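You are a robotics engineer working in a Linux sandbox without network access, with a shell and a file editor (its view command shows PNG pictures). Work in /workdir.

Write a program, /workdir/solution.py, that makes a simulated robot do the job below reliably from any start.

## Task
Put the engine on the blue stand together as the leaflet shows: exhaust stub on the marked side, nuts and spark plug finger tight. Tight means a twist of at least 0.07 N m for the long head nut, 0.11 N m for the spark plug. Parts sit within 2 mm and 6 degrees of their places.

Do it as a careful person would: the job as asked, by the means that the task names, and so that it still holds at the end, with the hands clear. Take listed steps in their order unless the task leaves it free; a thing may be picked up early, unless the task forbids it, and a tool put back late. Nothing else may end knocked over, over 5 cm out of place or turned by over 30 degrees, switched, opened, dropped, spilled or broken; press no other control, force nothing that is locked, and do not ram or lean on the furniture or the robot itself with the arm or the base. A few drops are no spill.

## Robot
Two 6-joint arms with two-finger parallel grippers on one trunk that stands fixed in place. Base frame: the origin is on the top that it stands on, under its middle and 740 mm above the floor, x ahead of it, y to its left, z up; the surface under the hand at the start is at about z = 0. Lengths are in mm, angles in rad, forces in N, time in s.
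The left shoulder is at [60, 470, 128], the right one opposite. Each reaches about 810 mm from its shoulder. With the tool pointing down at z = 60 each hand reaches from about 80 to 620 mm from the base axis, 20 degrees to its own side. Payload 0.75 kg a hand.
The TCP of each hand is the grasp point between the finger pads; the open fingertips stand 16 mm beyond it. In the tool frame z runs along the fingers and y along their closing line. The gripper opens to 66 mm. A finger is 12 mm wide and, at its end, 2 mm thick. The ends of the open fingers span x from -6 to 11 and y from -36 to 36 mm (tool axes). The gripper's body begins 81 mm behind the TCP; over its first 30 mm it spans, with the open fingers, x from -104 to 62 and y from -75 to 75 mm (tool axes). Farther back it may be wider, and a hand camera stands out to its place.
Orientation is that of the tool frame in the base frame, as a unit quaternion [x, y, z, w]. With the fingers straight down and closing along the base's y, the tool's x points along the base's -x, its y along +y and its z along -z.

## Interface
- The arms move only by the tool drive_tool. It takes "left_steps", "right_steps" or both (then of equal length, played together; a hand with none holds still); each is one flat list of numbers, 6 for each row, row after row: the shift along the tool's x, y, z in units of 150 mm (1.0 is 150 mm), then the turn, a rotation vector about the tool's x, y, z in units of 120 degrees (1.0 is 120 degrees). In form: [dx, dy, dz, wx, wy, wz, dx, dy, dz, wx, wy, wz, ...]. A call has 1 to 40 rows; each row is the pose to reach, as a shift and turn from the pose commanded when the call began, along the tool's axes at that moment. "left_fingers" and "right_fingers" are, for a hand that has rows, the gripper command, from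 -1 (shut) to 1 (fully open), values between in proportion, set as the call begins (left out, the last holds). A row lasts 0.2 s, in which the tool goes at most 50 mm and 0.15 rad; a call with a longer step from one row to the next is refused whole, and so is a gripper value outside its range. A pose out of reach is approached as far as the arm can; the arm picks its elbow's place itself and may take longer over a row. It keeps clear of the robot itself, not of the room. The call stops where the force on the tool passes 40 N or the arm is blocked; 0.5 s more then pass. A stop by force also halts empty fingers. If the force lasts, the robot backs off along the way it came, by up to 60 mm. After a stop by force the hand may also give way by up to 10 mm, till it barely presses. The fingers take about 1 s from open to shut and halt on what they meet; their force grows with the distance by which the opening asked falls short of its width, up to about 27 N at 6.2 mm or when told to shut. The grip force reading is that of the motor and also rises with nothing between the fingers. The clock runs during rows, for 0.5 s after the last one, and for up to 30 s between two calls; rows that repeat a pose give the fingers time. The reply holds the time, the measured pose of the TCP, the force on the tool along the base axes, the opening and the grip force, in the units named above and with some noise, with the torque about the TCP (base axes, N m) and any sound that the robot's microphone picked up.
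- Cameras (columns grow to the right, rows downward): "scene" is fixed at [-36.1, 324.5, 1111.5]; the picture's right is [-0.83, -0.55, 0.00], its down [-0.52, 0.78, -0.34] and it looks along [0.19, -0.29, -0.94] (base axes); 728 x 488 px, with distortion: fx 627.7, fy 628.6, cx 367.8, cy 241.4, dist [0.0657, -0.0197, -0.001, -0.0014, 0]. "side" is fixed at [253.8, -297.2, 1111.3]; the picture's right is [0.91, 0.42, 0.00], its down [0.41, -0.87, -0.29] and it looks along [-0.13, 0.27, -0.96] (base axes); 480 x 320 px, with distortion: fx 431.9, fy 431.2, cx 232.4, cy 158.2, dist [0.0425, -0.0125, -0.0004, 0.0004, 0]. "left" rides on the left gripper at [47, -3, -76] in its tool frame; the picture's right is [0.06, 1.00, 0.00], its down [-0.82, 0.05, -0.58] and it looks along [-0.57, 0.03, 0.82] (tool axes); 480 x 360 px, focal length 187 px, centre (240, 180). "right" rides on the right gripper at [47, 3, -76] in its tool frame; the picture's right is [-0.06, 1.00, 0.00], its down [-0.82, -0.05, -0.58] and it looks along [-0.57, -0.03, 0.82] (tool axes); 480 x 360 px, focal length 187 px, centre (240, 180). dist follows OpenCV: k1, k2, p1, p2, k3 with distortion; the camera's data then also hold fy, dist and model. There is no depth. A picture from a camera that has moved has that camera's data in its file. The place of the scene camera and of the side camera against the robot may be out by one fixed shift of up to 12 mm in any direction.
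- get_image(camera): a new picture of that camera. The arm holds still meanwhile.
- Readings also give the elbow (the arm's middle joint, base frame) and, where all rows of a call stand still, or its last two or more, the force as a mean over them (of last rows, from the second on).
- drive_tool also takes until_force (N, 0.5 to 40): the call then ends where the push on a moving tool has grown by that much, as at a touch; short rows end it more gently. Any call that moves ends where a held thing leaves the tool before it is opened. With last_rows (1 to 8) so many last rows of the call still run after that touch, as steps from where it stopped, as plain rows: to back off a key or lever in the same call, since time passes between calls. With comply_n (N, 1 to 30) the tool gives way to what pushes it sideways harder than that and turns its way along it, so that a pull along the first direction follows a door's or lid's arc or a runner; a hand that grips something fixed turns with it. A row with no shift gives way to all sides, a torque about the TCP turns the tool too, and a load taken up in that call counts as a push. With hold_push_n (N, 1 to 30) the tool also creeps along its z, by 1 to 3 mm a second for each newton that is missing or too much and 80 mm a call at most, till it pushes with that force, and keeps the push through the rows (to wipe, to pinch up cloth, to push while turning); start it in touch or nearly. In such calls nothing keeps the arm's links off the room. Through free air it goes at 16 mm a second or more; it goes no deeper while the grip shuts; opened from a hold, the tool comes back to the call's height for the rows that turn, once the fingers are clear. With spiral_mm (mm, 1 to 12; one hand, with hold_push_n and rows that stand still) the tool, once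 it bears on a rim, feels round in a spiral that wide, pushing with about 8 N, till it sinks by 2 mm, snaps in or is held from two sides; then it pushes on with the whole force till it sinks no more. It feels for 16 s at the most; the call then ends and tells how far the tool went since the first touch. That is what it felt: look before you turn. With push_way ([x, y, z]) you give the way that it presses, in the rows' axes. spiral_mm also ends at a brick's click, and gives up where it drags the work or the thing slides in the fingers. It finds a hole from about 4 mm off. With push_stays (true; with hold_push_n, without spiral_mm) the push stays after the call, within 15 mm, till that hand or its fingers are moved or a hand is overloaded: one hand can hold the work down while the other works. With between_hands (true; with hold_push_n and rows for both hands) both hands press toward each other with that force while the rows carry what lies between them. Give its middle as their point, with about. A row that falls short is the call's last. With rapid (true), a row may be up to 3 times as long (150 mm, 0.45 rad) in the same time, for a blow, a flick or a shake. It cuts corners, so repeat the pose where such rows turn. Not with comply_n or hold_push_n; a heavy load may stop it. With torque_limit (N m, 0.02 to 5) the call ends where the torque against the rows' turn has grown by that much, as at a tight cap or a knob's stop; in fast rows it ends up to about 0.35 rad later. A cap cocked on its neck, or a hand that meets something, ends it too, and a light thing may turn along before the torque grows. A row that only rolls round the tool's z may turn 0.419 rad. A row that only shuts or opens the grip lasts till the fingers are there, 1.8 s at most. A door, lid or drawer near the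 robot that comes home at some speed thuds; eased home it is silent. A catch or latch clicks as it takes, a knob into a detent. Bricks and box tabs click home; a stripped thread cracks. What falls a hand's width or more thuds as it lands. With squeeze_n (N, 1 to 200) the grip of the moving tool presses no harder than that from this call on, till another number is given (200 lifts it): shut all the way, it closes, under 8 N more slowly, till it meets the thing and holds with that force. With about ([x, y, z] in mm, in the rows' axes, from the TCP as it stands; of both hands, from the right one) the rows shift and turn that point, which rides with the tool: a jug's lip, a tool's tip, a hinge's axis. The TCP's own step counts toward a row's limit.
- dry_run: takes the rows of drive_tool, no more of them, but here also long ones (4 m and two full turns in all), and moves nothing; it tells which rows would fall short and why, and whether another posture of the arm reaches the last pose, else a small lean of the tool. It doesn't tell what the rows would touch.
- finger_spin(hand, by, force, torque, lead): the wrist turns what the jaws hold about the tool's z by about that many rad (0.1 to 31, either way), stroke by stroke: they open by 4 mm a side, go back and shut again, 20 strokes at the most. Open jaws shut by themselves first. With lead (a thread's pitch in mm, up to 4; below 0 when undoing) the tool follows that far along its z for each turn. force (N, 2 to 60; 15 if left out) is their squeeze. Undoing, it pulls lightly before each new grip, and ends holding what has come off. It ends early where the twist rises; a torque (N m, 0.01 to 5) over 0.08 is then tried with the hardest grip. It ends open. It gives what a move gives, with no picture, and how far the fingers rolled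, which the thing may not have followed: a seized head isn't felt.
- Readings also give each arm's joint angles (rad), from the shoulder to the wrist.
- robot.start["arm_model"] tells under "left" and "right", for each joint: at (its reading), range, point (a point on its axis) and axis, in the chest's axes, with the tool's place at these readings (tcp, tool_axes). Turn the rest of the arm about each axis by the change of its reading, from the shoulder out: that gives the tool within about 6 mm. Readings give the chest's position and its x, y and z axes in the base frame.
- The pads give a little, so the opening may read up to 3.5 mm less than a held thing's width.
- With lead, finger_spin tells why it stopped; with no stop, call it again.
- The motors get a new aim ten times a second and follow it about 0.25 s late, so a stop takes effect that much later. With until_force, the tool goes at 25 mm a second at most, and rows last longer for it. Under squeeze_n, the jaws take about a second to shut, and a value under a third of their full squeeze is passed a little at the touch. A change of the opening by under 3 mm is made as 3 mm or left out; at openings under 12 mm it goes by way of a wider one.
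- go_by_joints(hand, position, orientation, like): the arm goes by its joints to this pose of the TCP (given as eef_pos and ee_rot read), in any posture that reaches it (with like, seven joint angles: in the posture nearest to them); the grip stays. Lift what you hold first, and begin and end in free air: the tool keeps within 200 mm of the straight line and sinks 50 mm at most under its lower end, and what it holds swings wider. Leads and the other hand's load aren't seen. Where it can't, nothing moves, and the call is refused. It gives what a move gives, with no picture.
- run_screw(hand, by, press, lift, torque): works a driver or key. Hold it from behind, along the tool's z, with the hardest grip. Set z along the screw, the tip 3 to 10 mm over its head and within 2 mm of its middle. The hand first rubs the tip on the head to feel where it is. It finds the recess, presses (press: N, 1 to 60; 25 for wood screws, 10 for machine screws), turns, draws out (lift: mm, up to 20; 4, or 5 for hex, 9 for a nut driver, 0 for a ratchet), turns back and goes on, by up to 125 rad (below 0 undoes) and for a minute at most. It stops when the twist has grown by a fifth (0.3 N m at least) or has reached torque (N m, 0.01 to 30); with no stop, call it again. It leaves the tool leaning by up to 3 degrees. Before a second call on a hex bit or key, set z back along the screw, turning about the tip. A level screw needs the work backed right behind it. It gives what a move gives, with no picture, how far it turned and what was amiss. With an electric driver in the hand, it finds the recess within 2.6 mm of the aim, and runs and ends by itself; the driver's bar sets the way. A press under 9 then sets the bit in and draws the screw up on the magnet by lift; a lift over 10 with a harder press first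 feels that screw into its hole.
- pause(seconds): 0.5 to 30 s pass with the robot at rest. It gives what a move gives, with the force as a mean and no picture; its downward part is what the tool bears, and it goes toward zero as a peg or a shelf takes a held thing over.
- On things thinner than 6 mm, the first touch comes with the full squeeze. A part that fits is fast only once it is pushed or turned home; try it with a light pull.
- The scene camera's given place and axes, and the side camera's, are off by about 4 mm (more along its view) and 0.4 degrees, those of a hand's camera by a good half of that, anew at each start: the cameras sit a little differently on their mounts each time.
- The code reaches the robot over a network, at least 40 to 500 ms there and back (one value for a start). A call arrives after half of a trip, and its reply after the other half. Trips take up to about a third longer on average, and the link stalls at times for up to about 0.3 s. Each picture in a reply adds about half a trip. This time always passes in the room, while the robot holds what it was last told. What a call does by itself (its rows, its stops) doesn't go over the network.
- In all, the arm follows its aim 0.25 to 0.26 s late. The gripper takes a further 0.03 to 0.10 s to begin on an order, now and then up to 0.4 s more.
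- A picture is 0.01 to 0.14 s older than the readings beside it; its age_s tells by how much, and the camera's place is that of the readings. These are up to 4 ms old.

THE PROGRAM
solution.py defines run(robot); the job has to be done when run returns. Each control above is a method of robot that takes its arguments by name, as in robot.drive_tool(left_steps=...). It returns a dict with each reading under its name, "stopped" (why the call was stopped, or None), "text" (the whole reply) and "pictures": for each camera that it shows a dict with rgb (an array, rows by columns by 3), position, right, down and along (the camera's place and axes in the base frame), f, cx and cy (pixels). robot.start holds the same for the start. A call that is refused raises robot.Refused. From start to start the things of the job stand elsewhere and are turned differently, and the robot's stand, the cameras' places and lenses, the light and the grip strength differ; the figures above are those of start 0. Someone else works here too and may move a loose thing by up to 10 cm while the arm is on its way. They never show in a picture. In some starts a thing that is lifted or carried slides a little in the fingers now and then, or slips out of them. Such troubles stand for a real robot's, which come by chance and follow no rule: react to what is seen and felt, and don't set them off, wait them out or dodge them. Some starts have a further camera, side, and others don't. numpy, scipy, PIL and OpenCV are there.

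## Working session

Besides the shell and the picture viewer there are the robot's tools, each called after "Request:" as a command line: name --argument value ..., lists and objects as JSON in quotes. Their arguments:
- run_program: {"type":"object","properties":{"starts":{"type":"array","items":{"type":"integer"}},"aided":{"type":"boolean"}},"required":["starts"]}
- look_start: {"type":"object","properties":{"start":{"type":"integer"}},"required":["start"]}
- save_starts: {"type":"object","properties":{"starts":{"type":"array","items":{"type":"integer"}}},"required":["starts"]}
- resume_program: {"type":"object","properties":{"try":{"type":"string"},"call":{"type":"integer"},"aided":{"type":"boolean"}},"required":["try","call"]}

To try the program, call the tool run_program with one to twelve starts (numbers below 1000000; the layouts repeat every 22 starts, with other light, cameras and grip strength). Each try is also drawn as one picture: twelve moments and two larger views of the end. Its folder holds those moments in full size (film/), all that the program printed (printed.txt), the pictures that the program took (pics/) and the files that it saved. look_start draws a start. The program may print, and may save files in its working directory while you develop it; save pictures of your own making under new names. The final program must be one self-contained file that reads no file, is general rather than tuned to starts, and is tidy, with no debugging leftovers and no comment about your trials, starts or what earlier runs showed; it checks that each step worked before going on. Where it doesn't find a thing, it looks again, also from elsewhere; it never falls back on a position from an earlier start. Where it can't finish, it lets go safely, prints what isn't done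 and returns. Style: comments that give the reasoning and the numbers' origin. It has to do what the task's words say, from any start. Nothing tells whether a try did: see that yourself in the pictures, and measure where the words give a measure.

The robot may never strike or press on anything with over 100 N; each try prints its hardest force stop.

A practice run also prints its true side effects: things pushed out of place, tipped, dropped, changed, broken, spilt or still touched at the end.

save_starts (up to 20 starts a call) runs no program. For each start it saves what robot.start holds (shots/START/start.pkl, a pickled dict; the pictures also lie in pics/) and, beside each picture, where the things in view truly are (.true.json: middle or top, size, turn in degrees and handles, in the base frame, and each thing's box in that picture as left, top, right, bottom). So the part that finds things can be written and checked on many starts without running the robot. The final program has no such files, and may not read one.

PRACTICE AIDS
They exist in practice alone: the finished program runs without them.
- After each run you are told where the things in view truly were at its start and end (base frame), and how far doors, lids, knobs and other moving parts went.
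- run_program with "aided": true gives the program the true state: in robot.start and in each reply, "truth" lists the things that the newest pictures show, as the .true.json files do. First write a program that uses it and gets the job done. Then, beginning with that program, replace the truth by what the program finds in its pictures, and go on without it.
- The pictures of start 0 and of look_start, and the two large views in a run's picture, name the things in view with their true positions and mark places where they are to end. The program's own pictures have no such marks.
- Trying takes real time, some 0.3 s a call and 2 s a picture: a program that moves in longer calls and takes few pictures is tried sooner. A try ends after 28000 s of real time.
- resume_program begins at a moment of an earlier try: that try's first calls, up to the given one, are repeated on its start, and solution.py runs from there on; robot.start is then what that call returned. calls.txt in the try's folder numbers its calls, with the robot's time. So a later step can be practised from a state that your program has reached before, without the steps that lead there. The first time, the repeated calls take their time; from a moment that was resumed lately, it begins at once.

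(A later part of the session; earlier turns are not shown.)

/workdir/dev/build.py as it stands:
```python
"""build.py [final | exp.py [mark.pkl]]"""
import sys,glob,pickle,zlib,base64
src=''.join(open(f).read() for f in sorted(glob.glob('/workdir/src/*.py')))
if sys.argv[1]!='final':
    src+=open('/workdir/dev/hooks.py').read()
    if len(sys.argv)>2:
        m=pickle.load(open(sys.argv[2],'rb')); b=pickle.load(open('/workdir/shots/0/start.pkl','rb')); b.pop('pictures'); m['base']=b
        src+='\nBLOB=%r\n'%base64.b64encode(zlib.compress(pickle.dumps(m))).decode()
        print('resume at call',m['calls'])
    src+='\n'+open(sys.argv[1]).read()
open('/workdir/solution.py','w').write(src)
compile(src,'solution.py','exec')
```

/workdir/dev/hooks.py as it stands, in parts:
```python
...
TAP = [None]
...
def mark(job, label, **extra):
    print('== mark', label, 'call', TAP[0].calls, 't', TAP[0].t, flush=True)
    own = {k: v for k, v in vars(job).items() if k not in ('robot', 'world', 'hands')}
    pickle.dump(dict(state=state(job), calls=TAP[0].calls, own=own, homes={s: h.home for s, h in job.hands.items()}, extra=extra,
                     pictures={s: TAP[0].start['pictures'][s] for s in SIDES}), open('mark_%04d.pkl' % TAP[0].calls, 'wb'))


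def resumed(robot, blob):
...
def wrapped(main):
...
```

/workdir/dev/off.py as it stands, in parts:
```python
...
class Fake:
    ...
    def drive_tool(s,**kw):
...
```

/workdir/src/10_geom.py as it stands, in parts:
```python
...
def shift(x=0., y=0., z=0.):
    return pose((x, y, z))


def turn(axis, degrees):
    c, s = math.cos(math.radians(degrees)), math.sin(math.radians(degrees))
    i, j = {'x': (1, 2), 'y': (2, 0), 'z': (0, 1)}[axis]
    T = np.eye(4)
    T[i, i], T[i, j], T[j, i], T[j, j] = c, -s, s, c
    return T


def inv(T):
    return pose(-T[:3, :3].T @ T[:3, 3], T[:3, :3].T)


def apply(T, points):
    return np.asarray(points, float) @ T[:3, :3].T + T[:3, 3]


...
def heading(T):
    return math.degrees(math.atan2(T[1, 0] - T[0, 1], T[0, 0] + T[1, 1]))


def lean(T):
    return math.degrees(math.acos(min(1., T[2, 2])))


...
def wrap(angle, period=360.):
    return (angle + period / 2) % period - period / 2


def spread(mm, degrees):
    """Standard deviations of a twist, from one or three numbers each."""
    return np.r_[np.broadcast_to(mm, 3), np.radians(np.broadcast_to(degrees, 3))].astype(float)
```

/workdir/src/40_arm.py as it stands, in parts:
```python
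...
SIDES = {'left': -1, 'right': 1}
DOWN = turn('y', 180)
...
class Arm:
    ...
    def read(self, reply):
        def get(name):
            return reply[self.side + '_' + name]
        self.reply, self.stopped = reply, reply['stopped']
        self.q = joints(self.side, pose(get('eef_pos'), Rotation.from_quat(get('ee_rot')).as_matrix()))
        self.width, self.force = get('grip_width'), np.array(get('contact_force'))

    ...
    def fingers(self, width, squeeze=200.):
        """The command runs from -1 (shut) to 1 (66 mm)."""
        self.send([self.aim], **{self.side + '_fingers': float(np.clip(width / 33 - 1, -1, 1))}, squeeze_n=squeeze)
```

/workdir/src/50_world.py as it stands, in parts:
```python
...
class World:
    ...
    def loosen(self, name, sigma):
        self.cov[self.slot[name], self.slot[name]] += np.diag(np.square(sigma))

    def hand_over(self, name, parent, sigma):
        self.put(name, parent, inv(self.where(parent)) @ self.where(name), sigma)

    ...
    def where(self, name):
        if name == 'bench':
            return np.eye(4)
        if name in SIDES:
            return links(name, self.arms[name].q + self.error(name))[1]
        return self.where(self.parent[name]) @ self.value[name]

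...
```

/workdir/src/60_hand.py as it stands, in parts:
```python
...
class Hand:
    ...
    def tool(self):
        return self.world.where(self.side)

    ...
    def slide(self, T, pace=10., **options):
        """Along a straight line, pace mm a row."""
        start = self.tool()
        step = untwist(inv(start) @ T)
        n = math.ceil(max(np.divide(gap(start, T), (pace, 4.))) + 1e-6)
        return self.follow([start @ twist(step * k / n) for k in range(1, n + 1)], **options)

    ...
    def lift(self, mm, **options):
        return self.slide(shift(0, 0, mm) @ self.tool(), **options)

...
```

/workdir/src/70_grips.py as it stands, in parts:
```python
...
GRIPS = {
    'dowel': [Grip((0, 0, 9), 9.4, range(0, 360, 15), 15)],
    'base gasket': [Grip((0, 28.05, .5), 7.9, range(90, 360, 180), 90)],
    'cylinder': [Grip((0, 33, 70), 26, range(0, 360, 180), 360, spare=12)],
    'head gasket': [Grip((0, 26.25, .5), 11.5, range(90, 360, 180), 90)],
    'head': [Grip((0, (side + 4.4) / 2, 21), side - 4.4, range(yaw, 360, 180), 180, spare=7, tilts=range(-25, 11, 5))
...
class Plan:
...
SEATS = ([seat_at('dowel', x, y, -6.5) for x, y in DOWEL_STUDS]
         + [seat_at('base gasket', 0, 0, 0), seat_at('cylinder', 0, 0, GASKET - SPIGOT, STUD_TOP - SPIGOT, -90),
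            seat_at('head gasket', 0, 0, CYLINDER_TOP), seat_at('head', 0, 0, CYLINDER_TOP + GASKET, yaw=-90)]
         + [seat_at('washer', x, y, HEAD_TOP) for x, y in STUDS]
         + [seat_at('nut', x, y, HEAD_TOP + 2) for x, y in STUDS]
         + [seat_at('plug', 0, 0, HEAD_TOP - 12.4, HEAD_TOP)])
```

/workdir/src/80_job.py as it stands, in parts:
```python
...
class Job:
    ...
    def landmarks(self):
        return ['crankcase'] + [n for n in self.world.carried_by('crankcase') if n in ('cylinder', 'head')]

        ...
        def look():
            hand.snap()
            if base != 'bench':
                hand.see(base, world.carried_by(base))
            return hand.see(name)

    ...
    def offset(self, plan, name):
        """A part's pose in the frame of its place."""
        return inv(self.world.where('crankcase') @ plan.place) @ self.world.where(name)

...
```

```bash
cd /workdir; cut -c1-900 runs/021_start22/printed.txt | grep -v "see . \(crank\|cyl\|board\|head\)"  | head -n 170
```

```text
plan [24. 24.] nut 6 right 0 2.9018375868740445 10.000000000000012 0.17364817766693022
plan [-24.  24.] nut 6 right 0 2.3170214861565226 10.000000000000012 0.17364817766693022
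plan [-24. -24.] nut 6 right 0 3.2242447650725894 10.000000000000012 0.17364817766693022
plan [ 24. -24.] nut 7 right 0 3.364894389766109 6.000000000000026 0.10452846326765335
   #293 t561 r fingers 21.0 -> 21.0 force 0.1 moved [ 0.2 -0.2 -0.2]
   #294 t564 r n9 by [ -77.77 -170.82 -177.05] miss [-0.53  2.52  2.65] dq [-0.04  0.04 -0.57  0.52  0.43 -0.44] F [ 0.2 -0.1  0.8]
   #295 see r nut 7 0.85 moved [ 0.03  0.06  0.02 -0.02  0.    0.16]
   #296 t567 r n4 by [  1.25  -2.4  -30.24] miss [-0.05  0.5   0.74] dq [-0.03 -0.16  0.05  0.17 -0.14 -0.12] F [0.7 0.1 1.3]
   #297 see r nut 7 0.84 moved [-0.03  0.    0.03  0.    0.    0.19]
   #298 t570 r n8 by [  0.35  -0.35 -18.76] miss [ 0.05 -0.45  0.56] dq [-0.17 -0.26  0.23  0.32 -0.17 -0.21] F [ 1.  -0.7  2.2]
   #299 see r nut 7 0.76 moved [ 0.02  0.02  0.04  0.02 -0.01 -0.05]
take miss [-0.24 -0.09 -0.65]
   #300 t572 r fingers 0.0 -> 10.1 force 26.6 moved [-0.3 -0.3 -0.2]
   #301 see r nut 7 0.68 moved [ 0.28 -0.37  0.64  0.17  0.02 -0.03]
   #302 t575 r n5 by [-1.07  0.29 40.05] miss [-1.13 -0.79  1.55] dq [ 0.11 -0.63  0.4   0.1  -0.22 -0.21] F [ 0.  -0.2 -2.4]
   #303 see r nut 7 0.71 moved [-0.04  0.03  0.18  0.23 -0.04 -0.05]
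   #304 t579 r n12 by [ 69.84 177.29 185.66] miss [ 1.46 -0.79 -2.56] dq [-0.18 -0.16  0.75 -0.03 -0.47 -0.11] F [-0.6 -4.8 -2. ]
   #305 see r nut 7 0.64 moved [ 0.03 -0.18 -0.02 -0.69  0.23  0.13]
   #306 t582 r n1 by [-1.1   0.67 -2.83] miss [ 0.8   0.33 -2.27] dq [-0.05  0.28 -0.03 -0.05  0.03  0.16] F [ 0.  -0.5  0.2]
   #307 t583 r n3 by [-0.81 -0.29 -4.73] miss [-0.89  1.49 -3.07] dq [ 0.17  0.73 -0.63 -0.04  0.53  0.34] F [2.4 4.8 1.9]
   #308 see r nut 7 0.65 moved [ 0.05 -0.03  0.08  0.16 -0.14 -0.38]
over [-0.45 -1.24  1.4 ] 0.9576513219443811
   #309 t587 r n11 by [ 0.83 -1.28 -5.27] miss [ 0.17 -0.02 -0.23] dq [-0.06 -0.06  0.15  0.1  -0.15 -0.09] F [1.9 7.  2.8]
   #310 see r nut 7 0.81 moved [-0.03 -0.02  0.23  0.01 -0.59 -0.1 ]
after [-0.39 -0.19 -3.51] 0.46608008916030397 [1.9 7.  2.8]
== mark nut on call 310 t 586.9
   #311 finger_spin: {'hand': 'right', 'by': 3, 'lead': 1.0, 'torque': 0.15} None | time_s: 626.0 fingers rolled: 3.002 strokes: 3
time_s: 626.0
left_eef_pos: [293.8, 469.4, 356.8]
left_ee_rot: [0.001, 1.0, 0.001, 0.0]
left_contact_force: [-0.8, -0.6, 0.2]
left_mean force: [0.01, -0.1, 0.02]
left_torque: [-0.02, 0.03, -0.05]
left_grip_width: 38.2
left_grasp_force: 0.1
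left_joint angles: [0.005, -0.323, 0.0, 1.464, -0.002, 2.002, 0.0]
left_elbow: [20.9, 469.9, 430.9]
right_eef_pos: [216.6, 0.1, 234.3]
right_ee_rot: [-0.345, 0.935, 0.076, 0.021]
right_contact_force: [-0.7, -2.3, -1.6]
right_mean force: [-0.56, -1.2, -1.47]
right_torque: [0.01, -0.03, 0.01]
right_grip_width: 57.6
right_grasp_force: 0.0
right_joint angles: [1.223, 0.396, 0.0, 1.009, 0.066, 1.593, 0.522]
right_elbow: [117.9, -308.9, 381.9]
chest position: [0.2, -0.1, 128.1]
chest axes: [[1.0, 0.0, 0.0], [0.0, 1.0, 0.0], [0.0, 0.0, 1.0]]
fingers rolled: 3.002
strokes: 3
[   0.26   -0.1     1.15   -0.73   -0.75 -128.36] [ 0.1 -0.6 -5.5]
   #312 see r nut 7 0.87 moved [ 0.24 -0.08 -1.21  0.63  0.72  8.93]
spun [ 0.24 -0.08 -3.2 ] 0.958161474231345 8.928713841475798
   #313 finger_spin: {'hand': 'right', 'by': 6, 'lead': 1.0, 'torque': 0.15} it turns too hard, or the strokes slip, at about 0.10 N m | time_s: 662.4 fingers rolled: 2.217 strokes: 4 stopped: it turns too hard, or the strokes slip, at about 0.10 N m
time_s: 662.4
left_eef_pos: [293.8, 469.4, 356.8]
left_ee_rot: [0.001, 1.0, 0.001, 0.0]
left_contact_force: [0.2, 0.5, -0.4]
left_mean force: [-0.2, -0.2, -0.24]
left_torque: [-0.02, 0.01, 0.02]
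left_grip_width: 38.2
left_grasp_force: 0.0
left_joint angles: [0.005, -0.323, 0.0, 1.464, -0.002, 2.002, 0.0]
left_elbow: [20.9, 469.9, 430.9]
right_eef_pos: [216.5, 0.9, 231.3]
right_ee_rot: [-0.544, 0.835, 0.071, 0.041]
right_contact_force: [0.1, -0.4, 0.4]
right_mean force: [0.14, 0.26, 0.57]
right_torque: [-0.01, -0.02, -0.03]
right_grip_width: 38.4
right_grasp_force: 0.0
right_joint angles: [1.223, 0.393, 0.0, 1.026, 0.065, 1.573, 0.075]
right_elbow: [118.0, -310.2, 383.1]
chest position: [0.2, -0.1, 128.1]
chest axes: [[1.0, 0.0, 0.0], [0.0, 1.0, 0.0], [0.0, 0.0, 1.0]]
fingers rolled: 2.217
strokes: 4
stopped: it turns too hard, or the strokes slip, at about 0.10 N m
[  0.09  -0.33   1.15  -0.12  -1.26 -25.65] [-0.1  0.8 -3. ]
   #314 see r nut 7 0.83 moved [ 0.42 -0.14 -1.75  0.04  0.89 -8.44]
spun [ 0.42 -0.13 -3.74] 0.8873923107012549 -8.442885287555594
== mark spun call 314 t 662.4
calls 314 robot s 662.4 real s 184 cpu 25
```

```bash
cd /workdir
python3 - <<'E'
p='src/40_arm.py'; s=open(p).read()
s+='''
    def roll(self, degrees, pace=23., **options):
        """Turn the tool about its own z with the last joint alone, which may go 24 degrees a row."""
        steps = np.linspace(0, degrees, 1 + math.ceil(abs(degrees) / pace))[1:]
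        rows = [(0, 0, 0, 0, 0, step / 120) for step in [*steps, degrees]]
        before = self.q[5]
        self.read(self.robot.drive_tool(**{self.side + '_steps': np.ravel(rows).tolist()}, **options))
        self.way[5] = np.sign(degrees) * SIDES[self.side]
        self.aim = self.aim + np.eye(6)[5] * degrees * SIDES[self.side]
        if self.stopped:
            self.aim, self.unsure = self.q.copy(), True
        return (self.q[5] - before) * SIDES[self.side]
'''
open(p,'w').write(s)
E
cat > dev/x7.py <<'E'
def main(robot):
    job, extra = resumed(robot, BLOB)
    world = job.world
    side, hold, place, drop = extra['plan']; name = extra['name']
    hand = job.hands[side]; arm = hand.arm; seat = SEATS[13]
    plan = Plan(hand, GRIPS['nut'][0], hold, place, drop, 0)
    def show(label):
        T = job.offset(plan, name)
        print(label, T[:3, 3], 'lean %.1f heading %.1f' % (lean(T), heading(T)), 'nut in tool', apply(inv(hand.tool()) @ world.where(name), (0, 0, 11)), 'rel yaw %.1f' % wrap(heading(inv(hand.tool() @ DOWN) @ world.where(name)) - 30, 60))
    arm.fingers(20)
    world.hand_over(name, 'crankcase', spread((.5, .5, 2), (3, 3, 3)))
    hand.look(*job.landmarks(), name)
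    show('free')
    back = 60 * int((arm.q[5] + 172) / 60)
    arm.roll(-back)
    hand.look(*job.landmarks(), name)
    show('back')
    for k in range(9):
        arm.fingers(0)
        by = 60 * int((172 - arm.q[5]) / 60)
        got = arm.roll(by, torque_limit=.12)
        print('rolled', by, got, 'torque', arm.reply[side + '_torque'], 'F', arm.force, 'w', arm.width, 't', TAP[0].t)
        stopped = arm.stopped
        arm.fingers(20)
        world.value[name] = world.value[name] @ shift(0, 0, -got / 360) @ turn('z', -got)
        world.loosen(name, spread((.2, .2, .5), (1, 1, 6)))
        hand.look(*job.landmarks(), name)
        show('stroke')
        if stopped:
            mark(job, 'stopped', **extra)
        arm.roll(-60 * int((arm.q[5] + 172) / 60))
    mark(job, 'spun', **extra)
run = wrapped(main)
E
python3 dev/build.py dev/x7.py runs/021_start22/mark_0310.pkl
```

```text
resume at call 310
```

Request:
resume_program --try "021_start22" --call 310

```text
start 22: the program ran to its end; ended at 693 s after 49 calls; force stops 0; side effects: none; picture: runs/022_start22/film.png
truly, at the start (base frame, mm): dowel sleeve middle [44.0, -169.0, 20.0], turned -70.0 degrees; dowel sleeve middle [61.0, -216.0, 20.0], turned -70.0 degrees; base gasket middle [99.0, 252.0, 22.0], turned -100.0 degrees; cylinder middle [280.0, 133.0, 39.0], turned -79.0 degrees; head gasket middle [80.0, 149.0, 22.0], turned -100.0 degrees; cylinder head middle [206.0, 376.0, 11.0], turned -98.0 degrees; head washer middle [91.0, -152.0, 22.0], turned -70.0 degrees; head washer middle [108.0, -199.0, 22.0], turned -70.0 degrees; head washer middle [125.0, -246.0, 22.0], turned -70.0 degrees; head washer middle [141.0, -293.0, 22.0], turned -70.0 degrees; long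 head nut middle [138.0, -135.0, 22.0], turned -70.0 degrees; long head nut middle [155.0, -182.0, 22.0], turned -70.0 degrees; long head nut middle [172.0, -229.0, 22.0], turned -70.0 degrees; long head nut middle [188.0, -277.0, 22.0], turned -70.0 degrees; spark plug middle [89.0, -296.0, 52.0], turned -70.0 degrees; engine parts board middle [121.0, -221.0, 14.0], turned -70.0 degrees
truly, at the end (base frame, mm): cylinder middle [195.0, 20.0, 148.0], turned -90.0 degrees; cylinder head middle [199.0, 20.0, 199.0], turned -90.0 degrees; head washer middle [224.0, -4.0, 211.0], turned -61.0 degrees; head washer middle [176.0, 44.0, 211.0], turned -60.0 degrees; head washer middle [176.0, -4.0, 211.0], turned -38.0 degrees; head washer middle [224.0, 44.0, 211.0], turned -164.0 degrees; long head nut middle [137.0, -136.0, 22.0], turned -71.0 degrees; long head nut middle [224.0, -4.0, 221.0], turned -76.0 degrees; long head nut middle [170.0, -230.0, 22.0], turned -71.0 degrees; long head nut middle [187.0, -278.0, 22.0], turned -71.0 degrees; spark plug middle [88.0, -297.0, 52.0], turned -71.0 degrees; engine parts board middle [120.0, -222.0, 14.0], turned -71.0 degrees; gasket rest middle [89.0, 201.0, 11.0], turned -100.0 degrees; engine leaflet middle [512.0, 214.0, 133.0], turned -86.0 degrees
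 #343 see r cylinder 0.00 moved [0. 0. 0. 0. 0. 0.]
   #343 see r head 0.74 moved [ 0.07 -0.02 -0.   -0.01 -0.01 -0.02]
   #343 see r nut 7 0.86 moved [-0.04  0.05  0.1  -0.25 -0.08 -0.22]
stroke [-0.37  0.01  1.1 ] lean 0.5 heading 1.4 nut in tool [ 0.46 -0.39 14.52] rel yaw 1.1
   #345 t665 r fingers 0.0 -> 10.9 force 27.6 moved [-1.3  1.3  0.3]
rolled 300 299.10655435792626 torque [-0.12, -0.01, 0.03] F [2.6 4.9 2.7] w 10.1 t 669.6
   #347 t671 r fingers 20.0 -> 20.2 force 0.0 moved [ 0.3 -0.1  0. ]
   #348 see r crankcase 0.78 moved [ 0.09  0.11  0.05  0.02 -0.02  0.  ]
   #348 see r cylinder 0.00 moved [0. 0. 0. 0. 0. 0.]
   #348 see r head 0.75 moved [ 0.08 -0.05  0.07 -0.01 -0.   -0.03]
   #348 see r nut 7 0.87 moved [-0.03 -0.03  0.2   0.01 -0.03 -1.26]
stroke [-0.35 -0.03  0.45] lean 0.5 heading 61.0 nut in tool [ 0.23 -0.39 15.34] rel yaw 0.3
   #350 t676 r fingers 0.0 -> 10.6 force 27.0 moved [-0.1  0.2 -0. ]
rolled 300 299.6488364624006 torque [0.14, -0.07, 0.04] F [-0.1  1.  -0.2] w 10.1 t 680.8
   #352 t682 r fingers 20.0 -> 20.2 force 0.0 moved [-0.6 -1.8 -0.2]
   #353 see r crankcase 0.77 moved [ 0.01  0.01  0.04  0.01 -0.01  0.02]
   #353 see r cylinder 0.00 moved [0. 0. 0. 0. 0. 0.]
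   #353 see r head 0.75 moved [ 0.12 -0.11 -0.03 -0.02 -0.02 -0.01]
   #353 see r nut 7 0.90 moved [ 0.    0.02  0.08 -0.16  0.06  0.06]
stroke [-0.37 -0.04 -0.31] lean 0.7 heading 121.4 nut in tool [ 1.7   0.31 17.8 ] rel yaw 1.1
   #355 t688 r fingers 0.0 -> 10.6 force 26.9 moved [-0.4  0.4  0. ]
   #356 drive_tool: {'torque_limit': 0.12} stopped in row 5 (right hand): the torque grew by the amount asked; the commanded pose is now the measured one | time_s: 689.8 right joints allow a turn about the tool's z of: [4.189, -1.745] stopped in row 5 (right hand): the torque grew by the amount asked; the commanded pose is now the measured one
rolled 300 75.25686949625454 torque [-0.08, 0.18, -0.18] F [0.8 0.  0.3] w 10.6 t 689.8
   #357 t691 r fingers 20.0 -> 20.5 force 0.1 moved [ 0.  0. -0.]
   #358 see r crankcase 0.78 moved [-0.03 -0.21 -0.16 -0.05  0.01 -0.01]
   #358 see r cylinder 0.75 moved [ 0.05  0.07  0.03 -0.01  0.02 -0.03]
   #358 see r head 0.83 moved [ 0.07  0.01 -0.02 -0.03 -0.   -0.05]
   #358 see r nut 7 0.85 moved [ 0.05 -0.12 -0.19  0.3   0.93 -1.74]
stroke [-0.27 -0.09 -0.72] lean 0.3 heading 44.4 nut in tool [ 0.99  0.45 18.69] rel yaw -1.0
== mark stopped call 358 t 691.0
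== mark spun call 359 t 693.2
calls 359 robot s 693.2 real s 111 cpu 6
```

```bash
cd /workdir; cut -c1-330 runs/022_start22/printed.txt | grep -v "see . \(crank\|cyl\|board\|head\)"  | head -n 170
```

```text
   #311 t589 r fingers 20.0 -> 20.2 force 0.1 moved [-0.1 -0.3 -2. ]
   #312 see r nut 7 0.85 moved [-0.33  0.11  1.4   0.3   0.41  0.58]
free [-0.32  0.01  4.7 ] lean 0.4 heading 0.5 nut in tool [0.9  0.07 7.06] rel yaw 0.2
   #314 see r nut 7 0.80 moved [ 0.06 -0.    0.21 -0.09  0.02 -0.12]
back [-0.28 -0.02  4.83] lean 0.3 heading 0.4 nut in tool [ 0.51 -2.1   7.91] rel yaw 0.8
   #315 t596 r fingers 0.0 -> 10.1 force 26.8 moved [-1.   1.1  0.3]
rolled 300 299.48026389507436 torque [-0.02, 0.03, 0.04] F [2.4 5.3 1.5] w 10.1 t 599.6
   #317 t601 r fingers 20.0 -> 20.2 force 0.0 moved [-0.3 -2.   0.5]
   #318 see r nut 7 0.86 moved [ 0.07 -0.04  0.49  0.29  0.18  1.1 ]
stroke [-0.22  0.02  4.45] lean 0.1 heading 62.0 nut in tool [2.8  0.2  9.39] rel yaw 1.8
   #320 t607 r fingers 0.0 -> 10.8 force 26.4 moved [0.1 0.8 0.3]
rolled 300 299.11584423396505 torque [0.05, -0.05, 0.04] F [ 1.8  2.4 -0.1] w 10.1 t 611.5
   #322 t613 r fingers 20.0 -> 20.2 force 0.2 moved [ 0.1 -0.7 -0.1]
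   #323 see r nut 7 0.83 moved [ 0.05 -0.04  0.32 -0.17  0.03 -0.56]
stroke [-0.22  0.06  3.91] lean 0.2 heading 122.4 nut in tool [ 0.73 -0.1  10.61] rel yaw 1.7
   #325 t618 r fingers 0.0 -> 10.9 force 26.6 moved [-1.2 -0.   0.4]
rolled 300 299.537060342207 torque [0.01, -0.07, 0.06] F [ 0.2  0.8 -0.2] w 10.2 t 623.0
   #327 t624 r fingers 20.0 -> 20.2 force 0.0 moved [-0.1 -1.   0.1]
   #328 see r nut 7 0.87 moved [ 0.04  0.03  0.16 -0.09  0.02 -0.92]
stroke [-0.25  0.03  3.24] lean 0.3 heading -178.1 nut in tool [ 2.12 -0.03 12.03] rel yaw 1.8
   #330 t630 r fingers 0.0 -> 10.9 force 27.0 moved [0.1 0.6 0. ]
rolled 300 299.4814853109019 torque [0.0, 0.01, 0.04] F [ 1.3  3.6 -0.4] w 10.1 t 634.3
   #332 t635 r fingers 20.0 -> 20.2 force 0.1 moved [ 0.  -0.8 -0.1]
   #333 see r nut 7 0.87 moved [ 0.05  0.03  0.19  0.07  0.1  -2.44]
stroke [-0.26 -0.03  2.59] lean 0.4 heading -120.0 nut in tool [ 0.75 -0.14 12.84] rel yaw -0.2
   #335 t641 r fingers 0.0 -> 10.9 force 27.2 moved [-0.5  0.1  0.1]
rolled 300 299.4785729435737 torque [0.1, 0.02, 0.08] F [-0.7 -0.7  0.2] w 10.3 t 645.9
   #337 t647 r fingers 20.0 -> 20.3 force 0.0 moved [ 0.2 -0.5  0. ]
   #338 see r nut 7 0.83 moved [-0.01 -0.08  0.05  0.13 -0.    0.61]
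stroke [-0.35 -0.03  1.84] lean 0.5 heading -58.9 nut in tool [ 1.23 -0.23 13.98] rel yaw 1.0
   #340 t653 r fingers 0.0 -> 10.9 force 27.1 moved [-0.8  1.5  0.3]
rolled 300 299.5774055353843 torque [-0.11, 0.01, 0.03] F [1.5 3.1 0.6] w 10.2 t 657.8
   #342 t659 r fingers 20.0 -> 20.2 force 0.1 moved [ 0.4 -0.2 -0.1]
   #343 see r nut 7 0.86 moved [-0.04  0.05  0.1  -0.25 -0.08 -0.22]
stroke [-0.37  0.01  1.1 ] lean 0.5 heading 1.4 nut in tool [ 0.46 -0.39 14.52] rel yaw 1.1
   #345 t665 r fingers 0.0 -> 10.9 force 27.6 moved [-1.3  1.3  0.3]
rolled 300 299.10655435792626 torque [-0.12, -0.01, 0.03] F [2.6 4.9 2.7] w 10.1 t 669.6
   #347 t671 r fingers 20.0 -> 20.2 force 0.0 moved [ 0.3 -0.1  0. ]
   #348 see r nut 7 0.87 moved [-0.03 -0.03  0.2   0.01 -0.03 -1.26]
stroke [-0.35 -0.03  0.45] lean 0.5 heading 61.0 nut in tool [ 0.23 -0.39 15.34] rel yaw 0.3
   #350 t676 r fingers 0.0 -> 10.6 force 27.0 moved [-0.1  0.2 -0. ]
rolled 300 299.6488364624006 torque [0.14, -0.07, 0.04] F [-0.1  1.  -0.2] w 10.1 t 680.8
   #352 t682 r fingers 20.0 -> 20.2 force 0.0 moved [-0.6 -1.8 -0.2]
   #353 see r nut 7 0.90 moved [ 0.    0.02  0.08 -0.16  0.06  0.06]
stroke [-0.37 -0.04 -0.31] lean 0.7 heading 121.4 nut in tool [ 1.7   0.31 17.8 ] rel yaw 1.1
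   #355 t688 r fingers 0.0 -> 10.6 force 26.9 moved [-0.4  0.4  0. ]
   #356 drive_tool: {'torque_limit': 0.12} stopped in row 5 (right hand): the torque grew by the amount asked; the commanded pose is now the measured one | time_s: 689.8 right joints allow a turn about the tool's z of: [4.189, -1.745] stopped in row 5 (right hand): the torque grew by the amount asked; the commanded pose is now t
rolled 300 75.25686949625454 torque [-0.08, 0.18, -0.18] F [0.8 0.  0.3] w 10.6 t 689.8
   #357 t691 r fingers 20.0 -> 20.5 force 0.1 moved [ 0.  0. -0.]
   #358 see r nut 7 0.85 moved [ 0.05 -0.12 -0.19  0.3   0.93 -1.74]
stroke [-0.27 -0.09 -0.72] lean 0.3 heading 44.4 nut in tool [ 0.99  0.45 18.69] rel yaw -1.0
== mark stopped call 358 t 691.0
== mark spun call 359 t 693.2
calls 359 robot s 693.2 real s 111 cpu 6
```

```bash
cd /workdir
cat > dev/x8.py <<'E'
def main(robot):
    job, extra = resumed(robot, BLOB)
    world = job.world
    side, hold, place, drop = extra['plan']; name = extra['name']
    hand = job.hands[side]; arm = hand.arm; seat = SEATS[13]
    plan = Plan(hand, GRIPS['nut'][0], hold, place, drop, 0)
    def show(label):
        T = job.offset(plan, name)
        print(label, T[:3, 3], 'lean %.1f heading %.1f' % (lean(T), heading(T)), 'nut in tool', apply(inv(hand.tool()) @ world.where(name), (0, 0, 11)), 'rel yaw %.1f' % wrap(heading(inv(hand.tool() @ DOWN) @ world.where(name)) - 30, 60))
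    hand.lift(5)
    hand.slide(hand.tool() @ shift(*(apply(inv(hand.tool()) @ world.where(name), (0, 0, 11)) - (0, 0, 9))), pace=2)
    hand.look(*job.landmarks(), name)
    show('there')
    arm.fingers(0)
    q0 = arm.q[5]; total = 0
    for step in [1] * 6 + [2] * 6 + [4] * 4:
        arm.roll(step); total += step
        print('cmd', total, 'got %.1f' % (arm.q[5] - q0), 'torque', arm.reply[side + '_torque'], 'w', arm.width, arm.reply[side + '_grasp_force'])
    arm.fingers(20)
    world.loosen(name, spread((.2, .2, .5), (1, 1, 10)))
    hand.look(*job.landmarks(), name)
    show('end')
run = wrapped(main)
E
python3 dev/build.py dev/x8.py runs/022_start22/mark_0358.pkl
```

```text
resume at call 358
```

Request:
resume_program --try "022_start22" --call 358

```text
start 22: the program ran to its end; ended at 718 s after 22 calls; force stops 0; side effects: none; picture: runs/023_start22/film.png
truly, at the start (base frame, mm): dowel sleeve middle [44.0, -169.0, 20.0], turned -70.0 degrees; dowel sleeve middle [61.0, -216.0, 20.0], turned -70.0 degrees; base gasket middle [99.0, 252.0, 22.0], turned -100.0 degrees; cylinder middle [280.0, 133.0, 39.0], turned -79.0 degrees; head gasket middle [80.0, 149.0, 22.0], turned -100.0 degrees; cylinder head middle [206.0, 376.0, 11.0], turned -98.0 degrees; head washer middle [91.0, -152.0, 22.0], turned -70.0 degrees; head washer middle [108.0, -199.0, 22.0], turned -70.0 degrees; head washer middle [125.0, -246.0, 22.0], turned -70.0 degrees; head washer middle [141.0, -293.0, 22.0], turned -70.0 degrees; long head nut middle [138.0, -135.0, 22.0], turned -70.0 degrees; long head nut middle [155.0, -182.0, 22.0], turned -70.0 degrees; long head nut middle [172.0, -229.0, 22.0], turned -70.0 degrees; long head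 nut middle [188.0, -277.0, 22.0], turned -70.0 degrees; spark plug middle [89.0, -296.0, 52.0], turned -70.0 degrees; engine parts board middle [121.0, -221.0, 14.0], turned -70.0 degrees
truly, at the end (base frame, mm): cylinder middle [195.0, 20.0, 148.0], turned -90.0 degrees; cylinder head middle [199.0, 20.0, 199.0], turned -91.0 degrees; head washer middle [224.0, -4.0, 211.0], turned -63.0 degrees; head washer middle [176.0, 44.0, 211.0], turned -61.0 degrees; head washer middle [176.0, -3.0, 211.0], turned -38.0 degrees; head washer middle [224.0, 44.0, 211.0], turned -164.0 degrees; long head nut middle [137.0, -136.0, 22.0], turned -71.0 degrees; long head nut middle [224.0, -4.0, 221.0], turned -82.0 degrees; long head nut middle [170.0, -230.0, 22.0], turned -71.0 degrees; long head nut middle [187.0, -278.0, 22.0], turned -71.0 degrees; spark plug middle [88.0, -297.0, 52.0], turned -71.0 degrees; engine parts board middle [120.0, -222.0, 14.0], turned -71.0 degrees; gasket rest middle [89.0, 201.0, 11.0], turned -100.0 degrees; engine leaflet middle [512.0, 214.0, 133.0], turned -86.0 degrees
   #359 t693 r n1 by [-0.   -0.02  5.  ] miss [0.4  1.02 6.4 ] dq [-0.   -0.31 -0.64 -0.01 -0.09 -0.09] F [ 0.2 -2.2 -1.8]
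   #360 t696 r n11 by [  0.1   -0.94 -21.05] miss [-1.1  -1.66  5.55] dq [ 0.05 -0.54 -0.2   0.01  0.41 -0.37] F [2.2 5.2 1.8]
   #361 see r crankcase 0.81 moved [ 0.02  0.17  0.16  0.04  0.   -0.03]
   #361 see r cylinder 0.74 moved [ 0.06  0.01 -0.02 -0.02  0.01 -0.02]
   #361 see r head 0.86 moved [ 0.05 -0.01 -0.01 -0.02 -0.   -0.05]
   #361 see r nut 7 0.88 moved [ 0.02  0.01  0.03 -0.11  0.24 -0.23]
there [-0.28 -0.08 -0.66] lean 0.6 heading 44.2 nut in tool [ 0.18 -1.24 14.54] rel yaw -1.8
   #362 t698 r fingers 0.0 -> 11.0 force 26.8 moved [ 0.9  0.9 -0.1]
cmd 1 got 0.3 torque [-0.23, 0.11, 0.06] w 11.0 27.4
cmd 2 got 1.6 torque [-0.05, 0.08, -0.01] w 11.0 27.1
cmd 3 got 2.3 torque [-0.11, 0.05, 0.11] w 11.0 27.3
cmd 4 got 3.2 torque [-0.16, 0.15, 0.08] w 11.0 26.9
cmd 5 got 4.2 torque [-0.04, 0.08, 0.08] w 11.0 27.2
cmd 6 got 5.4 torque [-0.08, 0.08, 0.14] w 11.0 27.2
cmd 8 got 7.4 torque [-0.1, 0.1, 0.14] w 11.0 26.8
cmd 10 got 9.1 torque [-0.03, 0.12, 0.15] w 11.0 27.1
cmd 12 got 11.4 torque [0.01, 0.07, 0.15] w 11.2 26.7
cmd 14 got 13.3 torque [-0.07, 0.15, 0.19] w 11.2 27.0
cmd 16 got 15.3 torque [-0.17, 0.14, 0.15] w 11.3 26.6
cmd 18 got 17.3 torque [-0.16, 0.14, 0.16] w 11.3 26.6
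cmd 22 got 21.5 torque [-0.11, 0.08, 0.11] w 11.4 26.6
cmd 26 got 25.3 torque [-0.13, 0.18, 0.14] w 11.5 26.6
cmd 30 got 29.3 torque [-0.05, 0.13, 0.15] w 11.5 26.7
cmd 34 got 33.5 torque [-0.05, 0.11, 0.07] w 10.6 26.9
   #379 t717 r fingers 20.0 -> 20.6 force 0.1 moved [-0.3  1.2  0.4]
   #380 see r crankcase 0.79 moved [ 0.3  -0.13  0.1  -0.02 -0.05 -0.03]
   #380 see r cylinder 0.48 moved [-0.01  0.03 -0.03 -0.    0.01 -0.  ]
   #380 see r head 0.77 moved [-0.03 -0.08 -0.24 -0.04 -0.02 -0.07]
   #380 see r nut 7 0.87 moved [ 0.   -0.06 -0.03  0.32  0.38 -4.89]
end [-0.25 -0.12 -0.71] lean 1.0 heading 39.4 nut in tool [-1.95  0.15 15.17] rel yaw 27.0
calls 380 robot s 717.4 real s 63 cpu 3
```

```bash
cd /workdir; cut -c1-330 runs/023_start22/printed.txt | grep -v "see . \(crank\|cyl\|board\|head\)"  | head -n 170
```

```text
   #359 t693 r n1 by [-0.   -0.02  5.  ] miss [0.4  1.02 6.4 ] dq [-0.   -0.31 -0.64 -0.01 -0.09 -0.09] F [ 0.2 -2.2 -1.8]
   #360 t696 r n11 by [  0.1   -0.94 -21.05] miss [-1.1  -1.66  5.55] dq [ 0.05 -0.54 -0.2   0.01  0.41 -0.37] F [2.2 5.2 1.8]
   #361 see r nut 7 0.88 moved [ 0.02  0.01  0.03 -0.11  0.24 -0.23]
there [-0.28 -0.08 -0.66] lean 0.6 heading 44.2 nut in tool [ 0.18 -1.24 14.54] rel yaw -1.8
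   #362 t698 r fingers 0.0 -> 11.0 force 26.8 moved [ 0.9  0.9 -0.1]
cmd 1 got 0.3 torque [-0.23, 0.11, 0.06] w 11.0 27.4
cmd 2 got 1.6 torque [-0.05, 0.08, -0.01] w 11.0 27.1
cmd 3 got 2.3 torque [-0.11, 0.05, 0.11] w 11.0 27.3
cmd 4 got 3.2 torque [-0.16, 0.15, 0.08] w 11.0 26.9
cmd 5 got 4.2 torque [-0.04, 0.08, 0.08] w 11.0 27.2
cmd 6 got 5.4 torque [-0.08, 0.08, 0.14] w 11.0 27.2
cmd 8 got 7.4 torque [-0.1, 0.1, 0.14] w 11.0 26.8
cmd 10 got 9.1 torque [-0.03, 0.12, 0.15] w 11.0 27.1
cmd 12 got 11.4 torque [0.01, 0.07, 0.15] w 11.2 26.7
cmd 14 got 13.3 torque [-0.07, 0.15, 0.19] w 11.2 27.0
cmd 16 got 15.3 torque [-0.17, 0.14, 0.15] w 11.3 26.6
cmd 18 got 17.3 torque [-0.16, 0.14, 0.16] w 11.3 26.6
cmd 22 got 21.5 torque [-0.11, 0.08, 0.11] w 11.4 26.6
cmd 26 got 25.3 torque [-0.13, 0.18, 0.14] w 11.5 26.6
cmd 30 got 29.3 torque [-0.05, 0.13, 0.15] w 11.5 26.7
cmd 34 got 33.5 torque [-0.05, 0.11, 0.07] w 10.6 26.9
   #379 t717 r fingers 20.0 -> 20.6 force 0.1 moved [-0.3  1.2  0.4]
   #380 see r nut 7 0.87 moved [ 0.   -0.06 -0.03  0.32  0.38 -4.89]
end [-0.25 -0.12 -0.71] lean 1.0 heading 39.4 nut in tool [-1.95  0.15 15.17] rel yaw 27.0
calls 380 robot s 717.4 real s 63 cpu 3
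```

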